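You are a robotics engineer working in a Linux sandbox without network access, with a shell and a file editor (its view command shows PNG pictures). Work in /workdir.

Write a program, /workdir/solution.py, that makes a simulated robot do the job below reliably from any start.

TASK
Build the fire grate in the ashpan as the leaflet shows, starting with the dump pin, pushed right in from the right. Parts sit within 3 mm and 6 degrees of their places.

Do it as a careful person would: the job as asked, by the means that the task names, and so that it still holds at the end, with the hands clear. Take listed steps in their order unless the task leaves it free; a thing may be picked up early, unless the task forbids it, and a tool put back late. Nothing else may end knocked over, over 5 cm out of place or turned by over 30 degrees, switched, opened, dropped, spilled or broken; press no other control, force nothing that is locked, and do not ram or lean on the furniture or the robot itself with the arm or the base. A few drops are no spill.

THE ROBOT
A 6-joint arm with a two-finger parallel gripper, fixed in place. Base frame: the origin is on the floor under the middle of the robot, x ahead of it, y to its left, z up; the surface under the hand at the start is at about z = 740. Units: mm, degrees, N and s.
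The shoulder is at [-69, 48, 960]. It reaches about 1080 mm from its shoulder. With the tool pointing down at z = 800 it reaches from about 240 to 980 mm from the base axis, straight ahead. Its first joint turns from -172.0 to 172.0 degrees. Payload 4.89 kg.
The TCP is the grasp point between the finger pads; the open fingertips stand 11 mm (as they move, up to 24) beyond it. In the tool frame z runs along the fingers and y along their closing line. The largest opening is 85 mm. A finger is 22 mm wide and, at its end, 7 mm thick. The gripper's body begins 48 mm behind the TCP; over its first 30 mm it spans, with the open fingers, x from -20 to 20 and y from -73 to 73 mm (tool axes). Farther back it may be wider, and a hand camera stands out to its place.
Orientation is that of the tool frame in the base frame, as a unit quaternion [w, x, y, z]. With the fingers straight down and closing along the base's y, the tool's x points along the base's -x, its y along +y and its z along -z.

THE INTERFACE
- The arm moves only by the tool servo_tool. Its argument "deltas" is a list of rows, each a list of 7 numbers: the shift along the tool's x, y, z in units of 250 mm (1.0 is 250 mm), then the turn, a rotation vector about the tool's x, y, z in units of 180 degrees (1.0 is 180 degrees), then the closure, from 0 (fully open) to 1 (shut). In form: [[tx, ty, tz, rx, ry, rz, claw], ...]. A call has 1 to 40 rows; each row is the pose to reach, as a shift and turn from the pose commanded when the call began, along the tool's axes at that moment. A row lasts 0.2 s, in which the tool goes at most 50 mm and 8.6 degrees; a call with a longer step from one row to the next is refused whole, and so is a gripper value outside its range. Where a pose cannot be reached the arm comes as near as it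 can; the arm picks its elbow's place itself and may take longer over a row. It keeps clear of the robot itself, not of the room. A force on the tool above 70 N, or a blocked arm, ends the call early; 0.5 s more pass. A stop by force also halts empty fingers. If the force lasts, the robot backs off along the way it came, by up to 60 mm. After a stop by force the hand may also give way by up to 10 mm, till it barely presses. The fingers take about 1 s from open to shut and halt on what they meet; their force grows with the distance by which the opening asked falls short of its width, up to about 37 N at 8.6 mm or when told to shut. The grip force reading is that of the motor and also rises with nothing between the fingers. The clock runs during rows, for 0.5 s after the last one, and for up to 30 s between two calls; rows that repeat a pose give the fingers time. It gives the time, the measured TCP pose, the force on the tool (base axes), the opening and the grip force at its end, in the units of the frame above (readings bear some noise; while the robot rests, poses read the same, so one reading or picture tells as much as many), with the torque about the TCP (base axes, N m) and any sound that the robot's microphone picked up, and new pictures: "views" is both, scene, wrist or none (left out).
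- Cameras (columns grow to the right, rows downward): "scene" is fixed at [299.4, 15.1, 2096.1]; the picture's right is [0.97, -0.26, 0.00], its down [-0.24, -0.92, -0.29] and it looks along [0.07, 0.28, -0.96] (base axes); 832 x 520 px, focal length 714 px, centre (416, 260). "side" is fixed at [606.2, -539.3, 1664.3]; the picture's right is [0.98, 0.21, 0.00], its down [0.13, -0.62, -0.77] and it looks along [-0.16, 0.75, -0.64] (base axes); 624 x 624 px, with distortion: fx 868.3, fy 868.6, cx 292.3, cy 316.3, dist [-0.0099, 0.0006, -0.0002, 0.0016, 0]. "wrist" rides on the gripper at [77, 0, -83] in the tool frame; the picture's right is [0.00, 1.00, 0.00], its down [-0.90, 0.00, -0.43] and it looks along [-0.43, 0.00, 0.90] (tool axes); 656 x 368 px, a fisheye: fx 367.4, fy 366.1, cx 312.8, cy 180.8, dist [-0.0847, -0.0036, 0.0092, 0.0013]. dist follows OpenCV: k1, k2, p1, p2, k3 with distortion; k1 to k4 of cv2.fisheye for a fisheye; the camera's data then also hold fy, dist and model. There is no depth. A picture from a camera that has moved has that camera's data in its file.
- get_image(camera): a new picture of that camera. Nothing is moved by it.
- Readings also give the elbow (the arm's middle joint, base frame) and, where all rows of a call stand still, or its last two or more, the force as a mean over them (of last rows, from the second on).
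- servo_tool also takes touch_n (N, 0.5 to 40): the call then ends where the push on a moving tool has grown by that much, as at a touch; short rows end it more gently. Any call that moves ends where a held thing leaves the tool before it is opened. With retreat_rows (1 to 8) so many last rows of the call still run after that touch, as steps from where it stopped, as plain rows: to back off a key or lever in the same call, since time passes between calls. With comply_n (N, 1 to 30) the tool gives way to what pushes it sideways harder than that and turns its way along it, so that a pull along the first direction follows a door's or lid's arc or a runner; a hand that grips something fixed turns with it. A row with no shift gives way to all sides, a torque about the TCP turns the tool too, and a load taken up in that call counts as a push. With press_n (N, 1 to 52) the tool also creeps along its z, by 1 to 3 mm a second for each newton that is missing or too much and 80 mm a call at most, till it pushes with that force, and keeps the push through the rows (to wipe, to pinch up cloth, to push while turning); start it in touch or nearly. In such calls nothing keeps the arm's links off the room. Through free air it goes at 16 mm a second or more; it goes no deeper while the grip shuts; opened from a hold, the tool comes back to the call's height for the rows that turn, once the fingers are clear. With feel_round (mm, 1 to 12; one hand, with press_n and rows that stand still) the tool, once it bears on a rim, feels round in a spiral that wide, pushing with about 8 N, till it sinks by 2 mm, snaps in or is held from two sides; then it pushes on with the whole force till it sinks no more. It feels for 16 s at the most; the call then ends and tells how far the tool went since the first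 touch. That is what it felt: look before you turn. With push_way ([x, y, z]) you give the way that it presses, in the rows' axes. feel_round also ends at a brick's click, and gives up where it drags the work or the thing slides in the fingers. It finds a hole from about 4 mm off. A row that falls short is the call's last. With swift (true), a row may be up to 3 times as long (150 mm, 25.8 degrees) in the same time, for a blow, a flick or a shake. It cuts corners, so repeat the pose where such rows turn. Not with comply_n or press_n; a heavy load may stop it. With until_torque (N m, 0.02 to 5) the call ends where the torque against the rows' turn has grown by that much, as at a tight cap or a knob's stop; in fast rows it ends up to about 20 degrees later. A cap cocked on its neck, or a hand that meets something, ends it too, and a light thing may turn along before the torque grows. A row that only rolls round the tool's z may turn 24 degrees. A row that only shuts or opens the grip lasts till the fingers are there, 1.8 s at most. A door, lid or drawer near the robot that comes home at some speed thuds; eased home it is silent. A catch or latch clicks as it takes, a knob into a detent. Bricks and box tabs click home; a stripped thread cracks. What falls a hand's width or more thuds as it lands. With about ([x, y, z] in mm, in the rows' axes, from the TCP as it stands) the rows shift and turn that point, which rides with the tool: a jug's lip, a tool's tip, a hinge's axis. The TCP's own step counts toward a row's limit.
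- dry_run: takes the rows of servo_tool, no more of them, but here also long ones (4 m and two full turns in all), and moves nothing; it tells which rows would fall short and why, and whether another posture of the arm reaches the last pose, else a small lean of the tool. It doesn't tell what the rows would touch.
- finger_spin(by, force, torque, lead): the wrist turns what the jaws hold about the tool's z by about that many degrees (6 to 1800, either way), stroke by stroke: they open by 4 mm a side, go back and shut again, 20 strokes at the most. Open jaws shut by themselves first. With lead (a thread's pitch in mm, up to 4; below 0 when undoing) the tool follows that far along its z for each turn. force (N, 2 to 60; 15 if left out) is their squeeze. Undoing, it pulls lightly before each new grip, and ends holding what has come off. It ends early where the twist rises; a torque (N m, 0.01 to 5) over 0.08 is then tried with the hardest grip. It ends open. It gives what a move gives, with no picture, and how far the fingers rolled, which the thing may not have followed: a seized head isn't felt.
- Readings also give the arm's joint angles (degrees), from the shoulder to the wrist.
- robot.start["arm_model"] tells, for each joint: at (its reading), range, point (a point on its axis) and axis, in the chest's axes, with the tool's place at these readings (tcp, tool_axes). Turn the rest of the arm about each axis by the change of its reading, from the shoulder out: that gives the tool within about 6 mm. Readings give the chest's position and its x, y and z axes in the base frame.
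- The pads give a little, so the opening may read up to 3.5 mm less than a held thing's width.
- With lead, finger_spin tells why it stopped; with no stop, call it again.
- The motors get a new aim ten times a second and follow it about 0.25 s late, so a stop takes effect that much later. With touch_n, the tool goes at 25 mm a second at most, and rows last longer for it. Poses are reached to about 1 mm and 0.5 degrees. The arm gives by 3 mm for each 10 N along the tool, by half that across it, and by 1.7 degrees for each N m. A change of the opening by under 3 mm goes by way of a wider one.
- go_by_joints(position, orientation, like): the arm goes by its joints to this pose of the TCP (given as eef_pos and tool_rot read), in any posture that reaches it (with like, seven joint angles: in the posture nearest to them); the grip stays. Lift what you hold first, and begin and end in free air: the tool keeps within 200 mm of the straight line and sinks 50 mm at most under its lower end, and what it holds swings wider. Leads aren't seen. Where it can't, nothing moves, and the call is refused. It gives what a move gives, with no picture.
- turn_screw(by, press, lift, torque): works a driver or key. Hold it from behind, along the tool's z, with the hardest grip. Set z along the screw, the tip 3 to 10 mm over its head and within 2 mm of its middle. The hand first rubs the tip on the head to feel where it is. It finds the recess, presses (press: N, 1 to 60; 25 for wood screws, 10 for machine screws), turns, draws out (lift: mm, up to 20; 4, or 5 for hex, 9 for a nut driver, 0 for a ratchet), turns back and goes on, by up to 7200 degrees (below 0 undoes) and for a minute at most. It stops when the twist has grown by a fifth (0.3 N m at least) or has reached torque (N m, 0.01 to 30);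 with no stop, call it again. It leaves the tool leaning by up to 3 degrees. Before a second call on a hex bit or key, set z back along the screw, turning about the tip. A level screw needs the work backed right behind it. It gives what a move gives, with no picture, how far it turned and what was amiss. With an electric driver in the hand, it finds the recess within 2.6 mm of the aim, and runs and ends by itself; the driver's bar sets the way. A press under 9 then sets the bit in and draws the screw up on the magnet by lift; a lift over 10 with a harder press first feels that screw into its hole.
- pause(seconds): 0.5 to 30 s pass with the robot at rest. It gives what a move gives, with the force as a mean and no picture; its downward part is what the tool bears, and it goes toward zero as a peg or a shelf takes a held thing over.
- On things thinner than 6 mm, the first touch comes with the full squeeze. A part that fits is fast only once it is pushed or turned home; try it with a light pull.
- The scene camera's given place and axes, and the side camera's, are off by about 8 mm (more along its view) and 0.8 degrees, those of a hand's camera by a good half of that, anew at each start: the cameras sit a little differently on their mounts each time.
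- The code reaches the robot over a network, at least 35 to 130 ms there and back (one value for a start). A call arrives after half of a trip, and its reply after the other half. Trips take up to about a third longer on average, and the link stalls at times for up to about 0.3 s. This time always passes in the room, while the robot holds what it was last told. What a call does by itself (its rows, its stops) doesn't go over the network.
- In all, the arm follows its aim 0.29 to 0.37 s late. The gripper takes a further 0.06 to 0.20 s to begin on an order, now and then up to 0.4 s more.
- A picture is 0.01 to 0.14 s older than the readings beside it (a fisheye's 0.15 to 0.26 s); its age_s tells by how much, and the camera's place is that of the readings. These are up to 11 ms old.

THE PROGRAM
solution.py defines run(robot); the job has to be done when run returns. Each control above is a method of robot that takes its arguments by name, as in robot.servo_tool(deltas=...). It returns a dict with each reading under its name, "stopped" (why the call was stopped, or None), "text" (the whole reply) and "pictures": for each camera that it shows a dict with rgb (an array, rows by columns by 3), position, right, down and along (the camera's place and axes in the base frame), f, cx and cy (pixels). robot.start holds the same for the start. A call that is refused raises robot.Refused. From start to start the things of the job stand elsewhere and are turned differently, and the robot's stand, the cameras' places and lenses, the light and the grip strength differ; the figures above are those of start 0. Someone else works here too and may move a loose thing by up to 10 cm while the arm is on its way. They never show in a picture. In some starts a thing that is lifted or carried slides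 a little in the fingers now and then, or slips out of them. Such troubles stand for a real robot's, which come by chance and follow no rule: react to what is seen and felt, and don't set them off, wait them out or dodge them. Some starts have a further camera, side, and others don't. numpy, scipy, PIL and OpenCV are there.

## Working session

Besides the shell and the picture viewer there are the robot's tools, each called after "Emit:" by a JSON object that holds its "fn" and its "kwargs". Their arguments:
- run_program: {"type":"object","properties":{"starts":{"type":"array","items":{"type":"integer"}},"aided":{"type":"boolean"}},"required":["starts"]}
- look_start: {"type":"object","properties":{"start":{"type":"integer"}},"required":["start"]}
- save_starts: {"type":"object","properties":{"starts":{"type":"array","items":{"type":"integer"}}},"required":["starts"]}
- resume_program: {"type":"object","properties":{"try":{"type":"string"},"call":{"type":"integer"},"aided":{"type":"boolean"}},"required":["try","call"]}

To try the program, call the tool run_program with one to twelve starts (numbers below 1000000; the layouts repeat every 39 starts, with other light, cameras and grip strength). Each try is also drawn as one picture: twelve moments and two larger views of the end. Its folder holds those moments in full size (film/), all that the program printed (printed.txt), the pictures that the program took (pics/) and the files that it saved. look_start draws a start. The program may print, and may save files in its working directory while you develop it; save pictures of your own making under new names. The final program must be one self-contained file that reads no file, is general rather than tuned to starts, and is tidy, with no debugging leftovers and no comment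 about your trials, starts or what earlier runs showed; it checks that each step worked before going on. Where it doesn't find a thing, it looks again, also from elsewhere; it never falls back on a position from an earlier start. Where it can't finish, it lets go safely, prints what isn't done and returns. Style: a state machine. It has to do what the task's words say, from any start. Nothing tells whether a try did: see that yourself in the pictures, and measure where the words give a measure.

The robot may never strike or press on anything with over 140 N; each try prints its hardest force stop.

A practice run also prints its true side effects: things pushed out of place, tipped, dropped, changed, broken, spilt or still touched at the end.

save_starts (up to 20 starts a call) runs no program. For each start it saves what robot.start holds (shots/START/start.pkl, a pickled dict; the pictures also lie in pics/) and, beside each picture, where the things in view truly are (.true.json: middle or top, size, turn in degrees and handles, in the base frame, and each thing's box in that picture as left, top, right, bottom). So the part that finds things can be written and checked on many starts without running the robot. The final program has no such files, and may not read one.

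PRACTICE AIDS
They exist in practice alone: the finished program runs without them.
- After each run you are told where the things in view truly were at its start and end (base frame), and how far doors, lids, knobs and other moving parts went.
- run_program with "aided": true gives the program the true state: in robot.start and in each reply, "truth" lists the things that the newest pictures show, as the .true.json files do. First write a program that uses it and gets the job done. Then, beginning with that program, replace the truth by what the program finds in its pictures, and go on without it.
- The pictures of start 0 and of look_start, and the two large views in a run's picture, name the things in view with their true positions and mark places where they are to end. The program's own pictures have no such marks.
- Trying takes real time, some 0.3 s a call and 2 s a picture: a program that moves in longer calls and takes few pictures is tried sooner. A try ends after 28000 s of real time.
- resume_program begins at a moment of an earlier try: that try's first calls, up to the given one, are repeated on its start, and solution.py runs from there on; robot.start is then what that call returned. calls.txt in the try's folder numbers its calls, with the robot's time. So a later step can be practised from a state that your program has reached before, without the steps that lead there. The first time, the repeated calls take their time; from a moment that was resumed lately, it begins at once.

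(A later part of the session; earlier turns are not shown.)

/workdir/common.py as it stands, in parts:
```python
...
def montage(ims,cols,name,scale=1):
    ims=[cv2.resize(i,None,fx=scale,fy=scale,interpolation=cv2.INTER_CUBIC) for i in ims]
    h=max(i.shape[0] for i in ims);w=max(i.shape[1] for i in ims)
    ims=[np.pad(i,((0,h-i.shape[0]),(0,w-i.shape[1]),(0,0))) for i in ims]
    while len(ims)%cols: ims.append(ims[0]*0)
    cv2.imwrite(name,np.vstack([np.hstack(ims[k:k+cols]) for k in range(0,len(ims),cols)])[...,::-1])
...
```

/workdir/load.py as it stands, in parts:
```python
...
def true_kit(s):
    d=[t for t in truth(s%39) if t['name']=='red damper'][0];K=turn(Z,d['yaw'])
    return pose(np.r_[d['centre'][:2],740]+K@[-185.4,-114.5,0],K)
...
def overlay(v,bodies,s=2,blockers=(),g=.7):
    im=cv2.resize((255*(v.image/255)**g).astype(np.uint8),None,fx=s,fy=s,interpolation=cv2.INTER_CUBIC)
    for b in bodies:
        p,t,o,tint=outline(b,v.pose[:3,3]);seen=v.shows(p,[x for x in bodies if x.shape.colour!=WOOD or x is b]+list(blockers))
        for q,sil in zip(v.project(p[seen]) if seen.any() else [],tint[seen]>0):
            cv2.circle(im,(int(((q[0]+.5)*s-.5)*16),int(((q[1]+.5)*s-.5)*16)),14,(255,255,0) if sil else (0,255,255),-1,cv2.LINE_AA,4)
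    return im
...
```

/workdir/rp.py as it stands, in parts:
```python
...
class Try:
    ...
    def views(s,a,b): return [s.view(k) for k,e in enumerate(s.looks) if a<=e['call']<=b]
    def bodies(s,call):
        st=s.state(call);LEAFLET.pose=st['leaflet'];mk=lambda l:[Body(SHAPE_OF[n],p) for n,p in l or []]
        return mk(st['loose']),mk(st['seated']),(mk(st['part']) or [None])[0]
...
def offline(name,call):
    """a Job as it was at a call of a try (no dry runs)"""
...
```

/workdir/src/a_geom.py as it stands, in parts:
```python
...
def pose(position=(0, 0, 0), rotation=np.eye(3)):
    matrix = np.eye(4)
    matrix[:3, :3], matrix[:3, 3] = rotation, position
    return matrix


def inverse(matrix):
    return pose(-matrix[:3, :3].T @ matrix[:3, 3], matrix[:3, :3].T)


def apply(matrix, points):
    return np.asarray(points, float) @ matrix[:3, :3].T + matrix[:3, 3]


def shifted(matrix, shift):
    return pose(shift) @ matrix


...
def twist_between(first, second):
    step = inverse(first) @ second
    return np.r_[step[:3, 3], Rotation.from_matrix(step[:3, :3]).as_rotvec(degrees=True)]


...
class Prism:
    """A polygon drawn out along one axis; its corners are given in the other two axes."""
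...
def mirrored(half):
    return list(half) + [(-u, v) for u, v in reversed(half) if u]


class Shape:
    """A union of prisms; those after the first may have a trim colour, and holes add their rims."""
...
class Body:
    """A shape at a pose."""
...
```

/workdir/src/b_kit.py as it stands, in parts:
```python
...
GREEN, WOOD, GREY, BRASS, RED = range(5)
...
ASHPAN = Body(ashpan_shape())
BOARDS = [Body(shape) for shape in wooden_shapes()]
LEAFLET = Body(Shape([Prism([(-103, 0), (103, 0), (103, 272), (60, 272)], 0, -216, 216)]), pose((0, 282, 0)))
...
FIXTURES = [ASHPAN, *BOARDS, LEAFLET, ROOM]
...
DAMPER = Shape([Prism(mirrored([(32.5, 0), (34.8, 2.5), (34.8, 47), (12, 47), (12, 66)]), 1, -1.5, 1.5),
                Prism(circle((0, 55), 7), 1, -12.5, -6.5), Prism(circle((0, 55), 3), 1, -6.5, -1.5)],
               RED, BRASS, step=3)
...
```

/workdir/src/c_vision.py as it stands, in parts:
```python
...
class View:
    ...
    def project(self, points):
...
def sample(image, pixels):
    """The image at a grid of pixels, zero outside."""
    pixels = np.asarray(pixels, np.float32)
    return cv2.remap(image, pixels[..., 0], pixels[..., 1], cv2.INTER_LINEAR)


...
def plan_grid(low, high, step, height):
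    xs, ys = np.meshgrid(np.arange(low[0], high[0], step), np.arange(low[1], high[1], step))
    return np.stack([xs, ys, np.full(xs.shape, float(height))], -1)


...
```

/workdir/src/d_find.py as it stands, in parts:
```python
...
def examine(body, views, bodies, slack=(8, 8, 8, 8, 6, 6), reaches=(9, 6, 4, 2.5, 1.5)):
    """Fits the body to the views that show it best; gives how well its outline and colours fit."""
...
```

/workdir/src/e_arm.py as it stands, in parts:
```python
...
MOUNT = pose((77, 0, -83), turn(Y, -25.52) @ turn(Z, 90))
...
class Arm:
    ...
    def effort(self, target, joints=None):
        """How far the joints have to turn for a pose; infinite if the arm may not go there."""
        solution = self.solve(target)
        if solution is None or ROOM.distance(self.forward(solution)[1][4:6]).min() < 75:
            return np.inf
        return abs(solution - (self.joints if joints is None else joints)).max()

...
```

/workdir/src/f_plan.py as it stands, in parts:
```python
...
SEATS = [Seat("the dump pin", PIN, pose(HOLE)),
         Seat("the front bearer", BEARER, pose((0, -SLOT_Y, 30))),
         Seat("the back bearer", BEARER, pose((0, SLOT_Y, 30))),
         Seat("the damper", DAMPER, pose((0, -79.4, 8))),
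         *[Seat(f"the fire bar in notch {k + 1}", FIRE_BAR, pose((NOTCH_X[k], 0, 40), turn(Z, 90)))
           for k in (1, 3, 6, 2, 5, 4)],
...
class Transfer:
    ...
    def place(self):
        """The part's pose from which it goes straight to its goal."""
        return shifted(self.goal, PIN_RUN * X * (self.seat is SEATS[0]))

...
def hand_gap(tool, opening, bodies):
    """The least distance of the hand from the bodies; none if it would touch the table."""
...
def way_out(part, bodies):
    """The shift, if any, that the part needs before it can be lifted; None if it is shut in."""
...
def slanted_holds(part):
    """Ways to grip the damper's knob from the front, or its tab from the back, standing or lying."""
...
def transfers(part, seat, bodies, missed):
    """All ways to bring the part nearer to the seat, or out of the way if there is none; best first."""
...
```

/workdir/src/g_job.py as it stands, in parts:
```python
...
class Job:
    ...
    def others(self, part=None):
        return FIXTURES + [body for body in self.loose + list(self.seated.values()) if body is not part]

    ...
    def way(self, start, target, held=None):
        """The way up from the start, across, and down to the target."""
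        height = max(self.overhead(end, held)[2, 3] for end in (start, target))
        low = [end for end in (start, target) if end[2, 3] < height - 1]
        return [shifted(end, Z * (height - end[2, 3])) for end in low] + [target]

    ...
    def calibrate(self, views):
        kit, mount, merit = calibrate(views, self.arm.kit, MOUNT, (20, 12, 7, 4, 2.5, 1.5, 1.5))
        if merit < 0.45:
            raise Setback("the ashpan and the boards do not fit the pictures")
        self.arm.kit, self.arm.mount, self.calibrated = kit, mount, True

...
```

```bash
cd /workdir; cat > a.py <<'E'
from rp import *
for n in ('012_start1','013_start0','019_start100','019_start65','019_start68'):
    T=Try(n);s=int(n.split('start')[1]);tr=T.looks[-1]['truth'];K=true_kit(s)
    g=lambda nm:np.array(sorted(apply(inverse(K),t['centre']).tolist() for t in tr if nm in t['name']))
    print(n,g(' bar')[:,0],'y',g(' bar')[:,1].round(1),'bearers',g('bearer').ravel(),'arch',g('arch'),'kit err',twist_between(K,T.kit)[[0,1,5]])
print(tr[0])
E
python3 a.py; for s in 84 91; do grep -v " T " runs/019_start$s/trace.txt | cut -c1-170 | sed -n '8,16p'; done;  grep -v " T " runs/019_start106/trace.txt | grep -v "dry" | cut -c1-190 | sed -n '3,32p'
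```

```text
012_start1 [-42.6 -30.6 -18.6  -5.6   6.4  19.4  31.4  44.4] y [-1.5 -1.5  0.5  0.5 -0.5  0.5  0.5  0.5] bearers [  0.4 -45.5  43.    0.4  44.5  43. ] arch [[-0.6 50.5 78. ]] kit err [ 0.   -0.44  0.06]
013_start0 [-43.   -30.27 -17.54  -5.52   6.5   19.23  31.25  43.98] y [-0.8  0.7  0.7 -0.1  0.7 -0.8 -0.1 -0.1] bearers [  0.14  45.2   43.     0.14 -45.31  43.  ] arch [[-0.57 50.15 78.  ]] kit err [ 0.02 -0.04  0.02]
019_start100 [-43.6 -31.6 -18.6  -6.6   6.4  18.4  30.4  43.4] y [ 0.5  1.5  0.5  0.5 -0.5  0.5  0.5 -0.5] bearers [ -0.6 -44.5  43.   -0.6  45.5  43. ] arch [[ 0.4 50.5 78. ]] kit err [0.29 0.51 0.03]
019_start65 [-43.7  -31.68 -18.95  -5.52   6.5   18.52  30.54  43.27] y [-0.1 -0.8  0.7 -0.1  0.7 -0.1  0.7 -0.8] bearers [ -0.57 -44.6   43.     0.14  45.2   43.  ] arch [[ 0.85 50.15 78.  ]] kit err [0.36 0.05 0.  ]
019_start68 [-42.29 -29.56 -17.54  -4.81   7.92  19.94  31.96  44.69] y [-0.1 -0.1  0.7  0.7  0.7 -0.1  0.7  0.7] bearers [  0.85 -44.6   43.     1.55  45.2   43.  ] arch [[ 0.85 50.15 78.  ]] kit err [0.95 0.   0.05]
{'name': 'tall side bar', 'centre': [429.0, 490.0, 798.0], 'size': [7.0, 140.0, 37.0], 'yaw': -45.0, 'tilt': 0, 'foot_top_z': [780.0, 817.0]}
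85 117s LOCATE grip [-6 0 31][180 0 0] w 6.0 op 20.0 cost 2 out [0 0 0] goal [0 -45 30][0 0 0] drop 0.0
96 137s CARRY T-est [0.3 -0.3 1] yaw 0 tilt 0
103 146s entry [0.2 -0.1 0.4] [40 -20 -30] 
112 156s confirm toothed bearer q 0.57 [0.1 -44.7 29][0 0 0] moved [0.1 0.3 -1 0 0.2 -0.1] T-est [-0.3 -0.1 1] yaw 0 tilt 0
118 161s inspect toothed bearer q 0.38 [185.3 79.6 9.1][12 0 0] moved [0.5 4.5 2.6 12.5 0.8 -0.1] T-est [-0.5 -1.4 -2.8] yaw 0 tilt 0
118 161s SETBACK locate the part is no longer where it was
160 200s SURVEY (1 cpu) seated 2 loose 11; bar[-280 -35 29] bar[-190 -35 29] bar[-160 -35 25] per[184 115 39] rer[185 75 20] bar[-3 110 4][0 1 0] bar[-199 163 14] bar[-89
166 206s inspect toothed bearer q 0.37 [185.1 79.4 8.5][12 0 0] moved [0.3 4.2 1.7 13.3 -0.1 0.2] T-est [-0.2 -1.3 -2.2] yaw -0 tilt 0
166 206s SETBACK locate the part is no longer where it was
81 104s confirm dump pin q 0.73 [62.3 -44.8 27.5][0 0 0] moved [-1 0.2 0.5 0 -0.1 -0.2] T-est [1.8 -0.1 -0.4] yaw 0 tilt 0
88 116s inspect toothed bearer q 0.48 [185 30.4 5.9][1 0 0] moved [-0.1 0.2 -0.4 0.3 0.1 0.3] T-est [-0.3 0.1 0.1] yaw 0 tilt 0
89 116s LOCATE grip [-6 0 31][180 0 0] w 6.0 op 20.0 cost 2 out [0 0 0] goal [0 -45 30][0 0 0] drop 0.0
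99 134s CARRY T-est [-0.3 0.4 -0.5] yaw 0 tilt 1
103 139s entry [0.1 1.1 0.8] [35 -35 0] 
112 149s confirm toothed bearer q 0.62 [0 -45.6 29.3][0 0 0] moved [0 -0.6 -0.7 -0.3 0.2 0] T-est [0.2 0.1 0.7] yaw 0 tilt 0
118 153s inspect toothed bearer q 0.58 [185.4 73.8 6.3][-3 -1 0] moved [0.7 -1.1 -0.6 -2 -1.6 -0.4] T-est [0.2 0.5 -0.3] yaw 0 tilt 0
119 153s LOCATE (1 cpu) grip [-11.7 0 33.4][180 -28 0] w 6.0 op 14.0 cost 39 out [0 0 0] goal [0 45 30][0 0 0] drop 0.0
127 170s CARRY T-est [-0.7 0.5 -0.2] yaw -0 tilt 1
82 76s LOCATE grip [16.9 0 20][180 -14 180] w 16.0 op 30.0 cost 18 out [0 0 0] goal [63.3 -45 27][0 0 0] drop 0.0
91 97s SETBACK carry the arm fell short
161 137s SURVEY (9 cpu) seated 0 loose 13; bar[-280 -38 28] bar[-191 -49 27] bar[-160 -39 24] per[185 101 39] rch[-158 112 20] bar[-377 54 14] bar[-47 -126 14] bar[-160 -183 14] rer[185 16 2
167 151s inspect dump pin q 0.91 [213.1 -47.1 7.8][0 -2 5] moved [0.3 -0.8 0.6 -0.4 -0.1 0.1] T-est [1.1 0.6 0.5] yaw -0 tilt 6
169 151s LOCATE grip [14 0 18.1][180 0 0] w 16.0 op 30.0 cost 6 out [0 0 0] goal [63.3 -45 27][0 0 0] drop 0.0
177 168s CARRY T-est [0.9 0 0.2] yaw -0 tilt 5
180 173s feel 6 [204.4 -45.3 44.7][-180 0 0] F [1 0.1 -0.5] op 15.7 STOP 
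183 178s feel 6 [204.9 -45.2 46][180 0 0] F [-0.2 0.5 -1.1] op 15.7 STOP 
186 182s feel 6 [204.6 -45 43.9][-180 0 0] F [0.9 0.9 -0.8] op 15.7 STOP 
191 188s feel 6 [204.4 -44.4 44.8][-180 0 0] F [0.9 1.2 -0.7] op 15.7 STOP 
199 198s feel 6 [208.6 -46.6 45.6][180 0 0] F [1.8 1 -0.1] op 15.7 STOP 
202 203s feel 6 [204.7 -45 49.5][-180 0 0] F [1.6 -0.1 0.2] op 15.7 STOP 
205 207s feel 6 [204.6 -44.5 48][-180 0 0] F [0.4 0.2 -1.1] op 15.7 STOP 
208 212s feel 6 [204.7 -44.8 50.8][-180 0 0] F [1.6 -0.2 -0.8] op 15.7 STOP 
215 220s feel 6 [204.6 -44.8 42.2][-180 0 0] F [1.3 0.1 -1.2] op 15.7 STOP 
218 225s feel 6 [204.7 -44.6 53.2][180 0 0] F [1 0.2 0] op 15.7 STOP 
219 226s SETBACK insert the pin does not find the first hole
224 231s CARRY T-est [1.2 -0.9 1.2] yaw -0 tilt 3
226 234s feel 6 [71.1 -280.8 25.6][180 0 -45] F [-0.1 0.5 -0.1] op 15.7 STOP 
234 243s inspect dump pin q 0.92 [59.7 -271.4 8][0 -2 -45] moved [-0.2 -1.2 0 -0.2 -2 -0.2] T-est [0.4 -0.5 0.1] yaw 0 tilt 13
236 243s LOCATE grip [14 0 18.1][180 0 0] w 16.0 op 30.0 cost 6 out [0 0 0] goal [63.3 -45 27][0 0 0] drop 0.0
243 259s CARRY T-est [0.4 0.5 0.3] yaw -0 tilt 13
246 264s feel 6 [204.4 -44 45.6][-180 0 0] F [1.9 -0.3 -0.5] op 16.0 STOP 
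251 271s feel 6 [204.5 -45 47.5][-180 0 0] F [1.7 0.7 -2.1] op 16.0 STOP 
254 275s feel 6 [204.3 -45 44.5][-180 0 0] F [0.8 1.3 -0.3] op 16.0 STOP 
258 281s feel 6 [204.5 -43.7 45.8][180 0 0] F [1.4 -0.1 -1] op 16.0 STOP 
261 285s feel 6 [204.5 -45.9 45.9][180 0 0] F [0.8 -0.1 -1.3] op 16.0 STOP 
264 290s feel 6 [204.4 -44.7 50.2][180 0 0] F [0.4 0.8 -1.4] op 16.0 STOP 
268 295s feel 6 [204.3 -44.6 48.4][180 0 0] F [1.5 -0.3 -0.5] op 16.0 STOP 
271 300s feel 6 [204.1 -44.9 51.3][-180 0 0] F [0.2 0.9 -0.4] op 16.0 STOP 
```

```bash
cd /workdir; grep -v " T " runs/019_start106/trace.txt | grep -v "dry" | cut -c1-290 | sed -n '1,2p'; grep -c dry runs/019_start106/trace.txt; awk '$1>=78 && $1<=92' runs/019_start106/trace.txt | cut -c1-250; cat > a.py <<'E'
from rp import *
T=Try('019_start106');K=true_kit(106)
for e in T.states[:4]: print(e['state'],e['call'],twist_between(K,e['kit']),twist_between(MOUNT,e['mount']))
n=T.states[2]['call'];vs=T.views(0,n);print([v.pose[:3,3].round() for v in vs])
montage([overlay(v,BOARDS+[ASHPAN],1) for v in vs][:12],3,'pics/a.png',.8)
E
python3 a.py
```

```text
73 39s SURVEY (42 cpu) seated 0 loose 12; bar[-280 -37 29] bar[-190 -50 28] bar[-160 -38 23] per[184 101 39] rch[-158 112 20] pin[294 -121 7] bar[-377 55 14] bar[-47 -126 14] bar[-160 -183 14] rer[185 16 19] bar[-408 -102 14] rer[185 61 20]
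79 76s inspect dump pin q 0.91 [268.8 -70.4 7.9][0 -2 115] moved [-1.4 1.1 -1 0 -0.7 0.2] T-est [-0.6 2.4 0.5] yaw -1 tilt 2
67
79 76s inspect dump pin q 0.91 [268.8 -70.4 7.9][0 -2 115] moved [-1.4 1.1 -1 0 -0.7 0.2] T-est [-0.6 2.4 0.5] yaw -1 tilt 2
80 76s dry 11 would fall short: row 3, 6, 7 (row 3: the arm would meet the robot's body; short by 12.0 mm and 8.0 degrees; another posture of the arm reaches the last pose)
81 76s dry 21 would fall short: row 7, 8, 9, 11, 12, 13 (row 7: the arm would meet the robot's body; short by 6.0 mm and 21.0 degrees; another posture of the arm reaches the last pose)
82 76s LOCATE grip [16.9 0 20][180 -14 180] w 16.0 op 30.0 cost 18 out [0 0 0] goal [63.3 -45 27][0 0 0] drop 0.0
89 90s T grasp [64.9 -0.4 36.2] 2 z 28 op 15.5
90 92s T grasp [65.1 0.6 36.4] 2 z 53 op 15.5
91 97s SETBACK carry the arm fell short
find_kit 0 [ 200.4 -699.5 -740.    -0.    -0.  -180. ] [0. 0. 0. 0. 0. 0.]
survey 1 [ 2.4 26.5  0.   0.   0.   0. ] [0. 0. 0. 0. 0. 0.]
choose 73 [ 0.25 14.52 -0.   -0.   -0.    0.16] [ 2.27  0.15 -3.87 -0.45 -0.07  0.04]
locate 73 [ 0.25 14.52 -0.   -0.   -0.    0.16] [ 2.27  0.15 -3.87 -0.45 -0.07  0.04]
[array([-128.,  126.,  234.]), array([-257.,  125.,  323.]), array([-429.,   83.,  324.]), array([-468., -135.,  324.]), array([-308., -145.,  324.]), array([-152.,  -88.,  203.]), array([-132., -249.,  324.]), array([  1., -50., 233.]), array([ 127., -250.,  322.]), array([ 326., -152.,  323.]), array([279., -21., 323.]), array([136., 122., 233.])]
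```

View /workdir/pics/a.png

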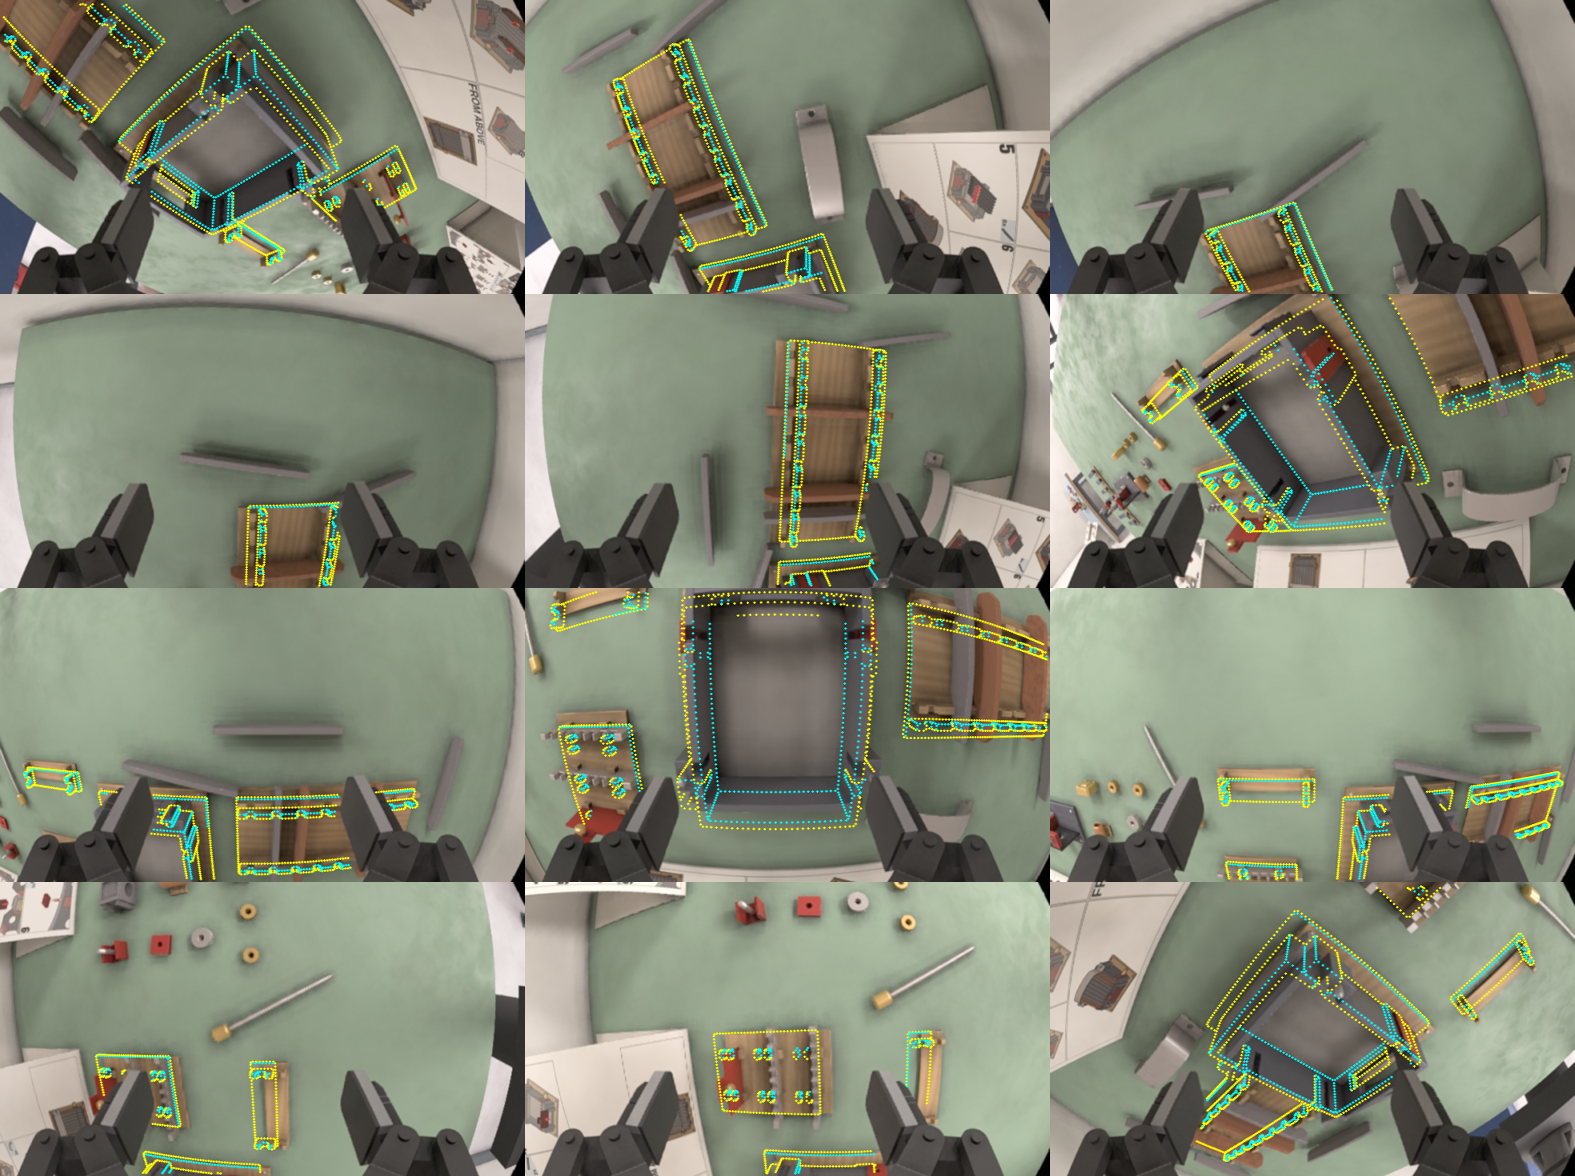

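```bash
cd /workdir; grep dry runs/019_start106/trace.txt | cut -c1-200 | sed -n '1p;5p;12p;21,24p'; cat > a.py <<'E'
from rp import *
def merged(views):
    grid=plan_grid((-420,-260),(420,260),3,8)
    tot=0;n=0
    for v in views:
        px=v.project(grid);tot=tot+sample(v.shares[WOOD]+v.shares[RED],px)
for n in ['019_start106','019_start84','019_start91','019_start100','017_start67','017_start33','017_start43','013_start4']:
    T=Try(n);K=true_kit(int(n.split('start')[1]));c=[e for e in T.states if e['state']=='choose'][0]['call'];vs=T.views(0,c)
    out=[]
    for d in ((0,0),(0,14),(0,26),(20,0),(-15,-15)):
        t=time.time();k,m,q=calibrate(vs,K@pose((*d,0)),MOUNT,(20,12,7,4,2.5,1.5,1.5));out.append('%s %.2f'%(twist_between(K,k)[:2].round(1),q))
    print(n,len(vs),twist_between(K,T.states[1]['kit'])[[0,1,5]].round(1),out,'%.1fs'%(time.time()-t))
E
python3 a.py
```

```text
2 0s dry 4 would fall short: row 1, 2, 3, 4 (row 1: the arm would meet the robot's body; short by 122.0 mm and 22.0 degrees; another posture of the arm reaches the last pose)
6 0s dry 4 would fall short: row 1, 2, 3, 4 (row 1: the arm would meet the robot's body; short by 124.0 mm and 18.0 degrees; another posture of the arm reaches the last pose)
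13 0s dry 4 would fall short: row 1, 2, 3, 4 (row 1: the arm would meet the robot's body; short by 120.0 mm and 26.0 degrees; another posture of the arm reaches the last pose)
22 0s dry 4 would fall short: row 1, 2, 3, 4 (row 1: the arm would meet the robot's body; short by 123.0 mm and 26.0 degrees; another posture of the arm reaches the last pose)
51 30s dry 3 would fall short: row 3 (row 3: the arm would meet the robot's body; short by 27.0 mm and 13.0 degrees; no clear posture reaches the last pose from here; it does with the tool turned by [
52 30s dry 4 would fall short: row 4 (row 4: the arm would meet the robot's body; short by 5.0 mm and 3.0 degrees; no clear posture reaches the last pose from here; it does with the tool turned by [-1
53 30s dry 3 would fall short: row 3 (row 3: the arm would meet the robot's body; short by 36.0 mm and 14.0 degrees; no clear posture reaches the last pose from here; it does with the tool turned by [
019_start106 12 [ 2.4 26.5  0. ] ['[0.4 0.5] 0.67', '[0.4 0.5] 0.67', '[ 0.3 13.4] 0.48', '[0.4 0.5] 0.67', '[0.4 0.5] 0.67'] 0.7s
019_start84 13 [-8.6  0.5  2. ] ['[ 0.6 -0.8] 0.67', '[ 0.6 -0.8] 0.67', '[0.4 4.1] 0.42', '[ 0.6 -0.8] 0.67', '[ 0.6 -0.8] 0.67'] 0.8s
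019_start91 13 [-6.9 -0.1  1. ] ['[-0.1  0.2] 0.67', '[-0.1  0.2] 0.67', '[-0.1  0.2] 0.67', '[-0.1  0.2] 0.67', '[-0.1  0.2] 0.67'] 0.8s
019_start100 13 [3.4 2.5 2. ] ['[0.3 0.5] 0.67', '[0.3 0.5] 0.67', '[0.3 0.5] 0.67', '[0.3 0.5] 0.67', '[0.3 0.5] 0.67'] 0.8s
017_start67 13 [-11.6   5.5   0. ] ['[0.4 0.4] 0.71', '[0.4 0.4] 0.71', '[ 0.1 10.7] 0.43', '[0.4 0.4] 0.71', '[0.4 0.4] 0.71'] 0.7s
017_start33 13 [-16.8 -19.9   1. ] ['[ 0.2 -0.4] 0.71', '[ 0.2 -0.4] 0.71', '[ 0.2 -0.4] 0.71', '[ 0.2 -0.4] 0.71', '[ 0.2 -0.4] 0.71'] 0.8s
017_start43 13 [-5.5  1.4  1. ] ['[0.  0.2] 0.67', '[0.  0.2] 0.67', '[0.  0.2] 0.67', '[0.  0.2] 0.67', '[0.  0.2] 0.67'] 0.8s
013_start4 13 [-10.5  -3.6   1. ] ['[-0.2 -0. ] 0.70', '[-0.2 -0. ] 0.70', '[-0.4  0.6] 0.61', '[-0.2 -0. ] 0.70', '[-0.2 -0. ] 0.70'] 0.8s
```

```bash
cd /workdir; cat > a.py <<'E'
from rp import *
T,job=offline('019_start91',200);arm=job.arm
p=[b for b in job.loose if b.shape is DAMPER][0];job.part=p
print(p.pose[:3],LEAFLET.pose[:3,3],way_out(p,job.others(p)))
for g,w,c in slanted_holds(p):
    pk=p.pose@g;print(g[:3,3],w,c,[round(float(hand_gap(pk,w+8,[b])),1) for b in (ASHPAN,BOARDS[2],LEAFLET)],arm.effort(pk), [round(float(hand_gap(shifted(SEATS[3].pose,d*Z)@g,w+5,job.others(p))),1) for d in (0,8,16)])
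for k,t in zip(range(12),transfers(p,SEATS[3],job.others(p),[])):
    pl=t.place@t.grip
    print(t.cost,t.grip[:3,3],t.drop,[round(arm.effort(x)) if arm.effort(x)<999 else '-' for x in [*job.way(arm.aim,t.approach),t.pick,*job.way(t.pick,pl,t)]])
E
python3 a.py; cat > b.py <<'E'
from rp import *
data=[]
for n in ('019_start84','019_start91','019_start100','019_start65','017_start45','017_start43'):
    T=Try(n)
    for l in [l for l in open(T.dir+'/trace.txt') if 'inspect toothed' in l or 'confirm toothed' in l][:4]:
        c=int(l.split()[0]);loose,seated,part=T.bodies(c)
        P=part.pose if part.pose[0,3]<100 else pose((185,30 if part.pose[1,3]<50 else 75,6))
        data.append((P,T.views(c-9,c)[-2:],FIXTURES+[b for b in loose+seated if not np.allclose(b.pose,part.pose)]))
def score(pitch=12.4,w=8.4,m=11,d=3,L=57.4,floor=16,top=26,th=3):
    half=[(m/2,top),(w/2,top-d),(w/2,floor)]
    no=[(x+u,v) for x in (np.arange(8)[::-1]-3.5)*pitch for u,v in mirrored(half)]
    sh=Shape([Prism([(-L,2),(2-L,0),(L-2,0),(L,2),(L,top)]+no+[(-L,top)],1,-th,th)],GREY,step=3)
    q=[examine(Body(sh,P),vs,o,(2,)*6,(4,2.5,1.5)) for P,vs,o in data];return np.mean(q),np.min(q)
print('old',score(12))
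for k,vals in dict(pitch=(12.2,12.4,12.6),w=(7.6,9.2),m=(9.5,12),d=(2,4.5),L=(56.6,58),floor=(15,17),th=(2.7,3.3)).items():
    print(k,[(v,np.round(score(**{k:v}),3).tolist()) for v in vals])
E
python3 b.py
```

```text
[[  1.    -0.     0.   184.89]
 [  0.     1.    -0.01 120.42]
 [ -0.     0.01   1.     6.3 ]] [-55. 277.   0.] [0. 0. 0.]
[ -0.   -27.81  64.25] 14 40.0 [inf, 15.0, 65.1] 60.03751219615265 [7.1, 12.8, 15.0]
[  0.   -27.81  64.25] 14 40.0 [inf, 15.0, 65.1] 119.96327864276651 [7.1, 12.8, 15.0]
[ -0.   -24.57  70.36] 14 44.5 [inf, 15.3, 33.5] 56.98633529576853 [7.1, 13.8, 15.0]
[  0.   -24.57  70.36] 14 44.5 [inf, 15.1, 65.1] 123.01461172180129 [7.1, 13.8, 15.1]
[ -0.   -29.36  57.51] 14 44.5 [inf, 15.0, 65.2] 70.17672861617413 [6.8, 10.8, 14.8]
[  0.   -29.36  57.51] 14 44.5 [inf, 15.0, 65.2] 113.68729060229089 [6.8, 10.8, 14.8]
[-0.   18.53 64.97] 24 40.0 [inf, 24.3, -24.6] inf [-3.5, 0.4, 6.9]
[ 0.   18.53 64.97] 24 40.0 [inf, 24.3, -24.6] inf [-3.5, 0.4, 6.9]
[-0.   15.37 71.01] 24 44.5 [inf, 34.3, 0.5] inf [-1.5, 5.5, 12.4]
[ 0.   15.37 71.01] 24 44.5 [inf, 34.3, 14.1] inf [-1.5, 5.5, 12.4]
[-0.   20.01 58.32] 24 44.5 [inf, 15.2, -26.2] inf [-18.6, -18.7, -15.5]
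[ 0.   20.01 58.32] 24 44.5 [inf, 15.2, -26.2] inf [-3.5, -3.4, 3.3]
3.0 [ 0.   -5.5  75.58] 0 ['-', '-', '-', 206, 206]
3.0 [ 0.   -5.5  75.58] 0 ['-', '-', '-', 27, 27]
16.722281703192685 [-2.92 -5.5  77.53] 0 ['-', '-', '-', 202, 202]
16.722281703192685 [-2.92 -5.5  77.53] 0 ['-', '-', '-', 36, 36]
16.722281703192685 [ 2.92 -5.5  77.53] 0 ['-', '-', '-', 212, 212]
16.722281703192685 [ 2.92 -5.5  77.53] 0 ['-', '-', '-', 32, 32]
30.128374381289593 [-5.67 -5.5  77.93] 0 [207, 208, '-', 199, 199]
30.128374381289593 [-5.67 -5.5  77.93] 0 [61, 62, 69, 50, 50]
30.128374381289593 [ 5.67 -5.5  77.93] 0 ['-', '-', '-', 218, 218]
30.128374381289593 [ 5.67 -5.5  77.93] 0 ['-', '-', '-', 38, 38]
40.0 [ -0.   -27.81  64.25] 0 [59, 59, 60, 60, 66, 78]
40.0 [  0.   -27.81  64.25] 0 [121, 121, 120, 120, 117, 117]
old (np.float64(0.5941291427127525), np.float64(0.4680180386520732))
pitch [(12.2, [0.645, 0.527]), (12.4, [0.728, 0.514]), (12.6, [0.693, 0.539])]
w [(7.6, [0.722, 0.501]), (9.2, [0.693, 0.574])]
m [(9.5, [0.729, 0.597]), (12, [0.715, 0.563])]
d [(2, [0.718, 0.507]), (4.5, [0.729, 0.538])]
L [(56.6, [0.688, 0.496]), (58, [0.703, 0.513])]
floor [(15, [0.708, 0.571]), (17, [0.712, 0.557])]
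th [(2.7, [0.698, 0.456]), (3.3, [0.635, 0.497])]
```

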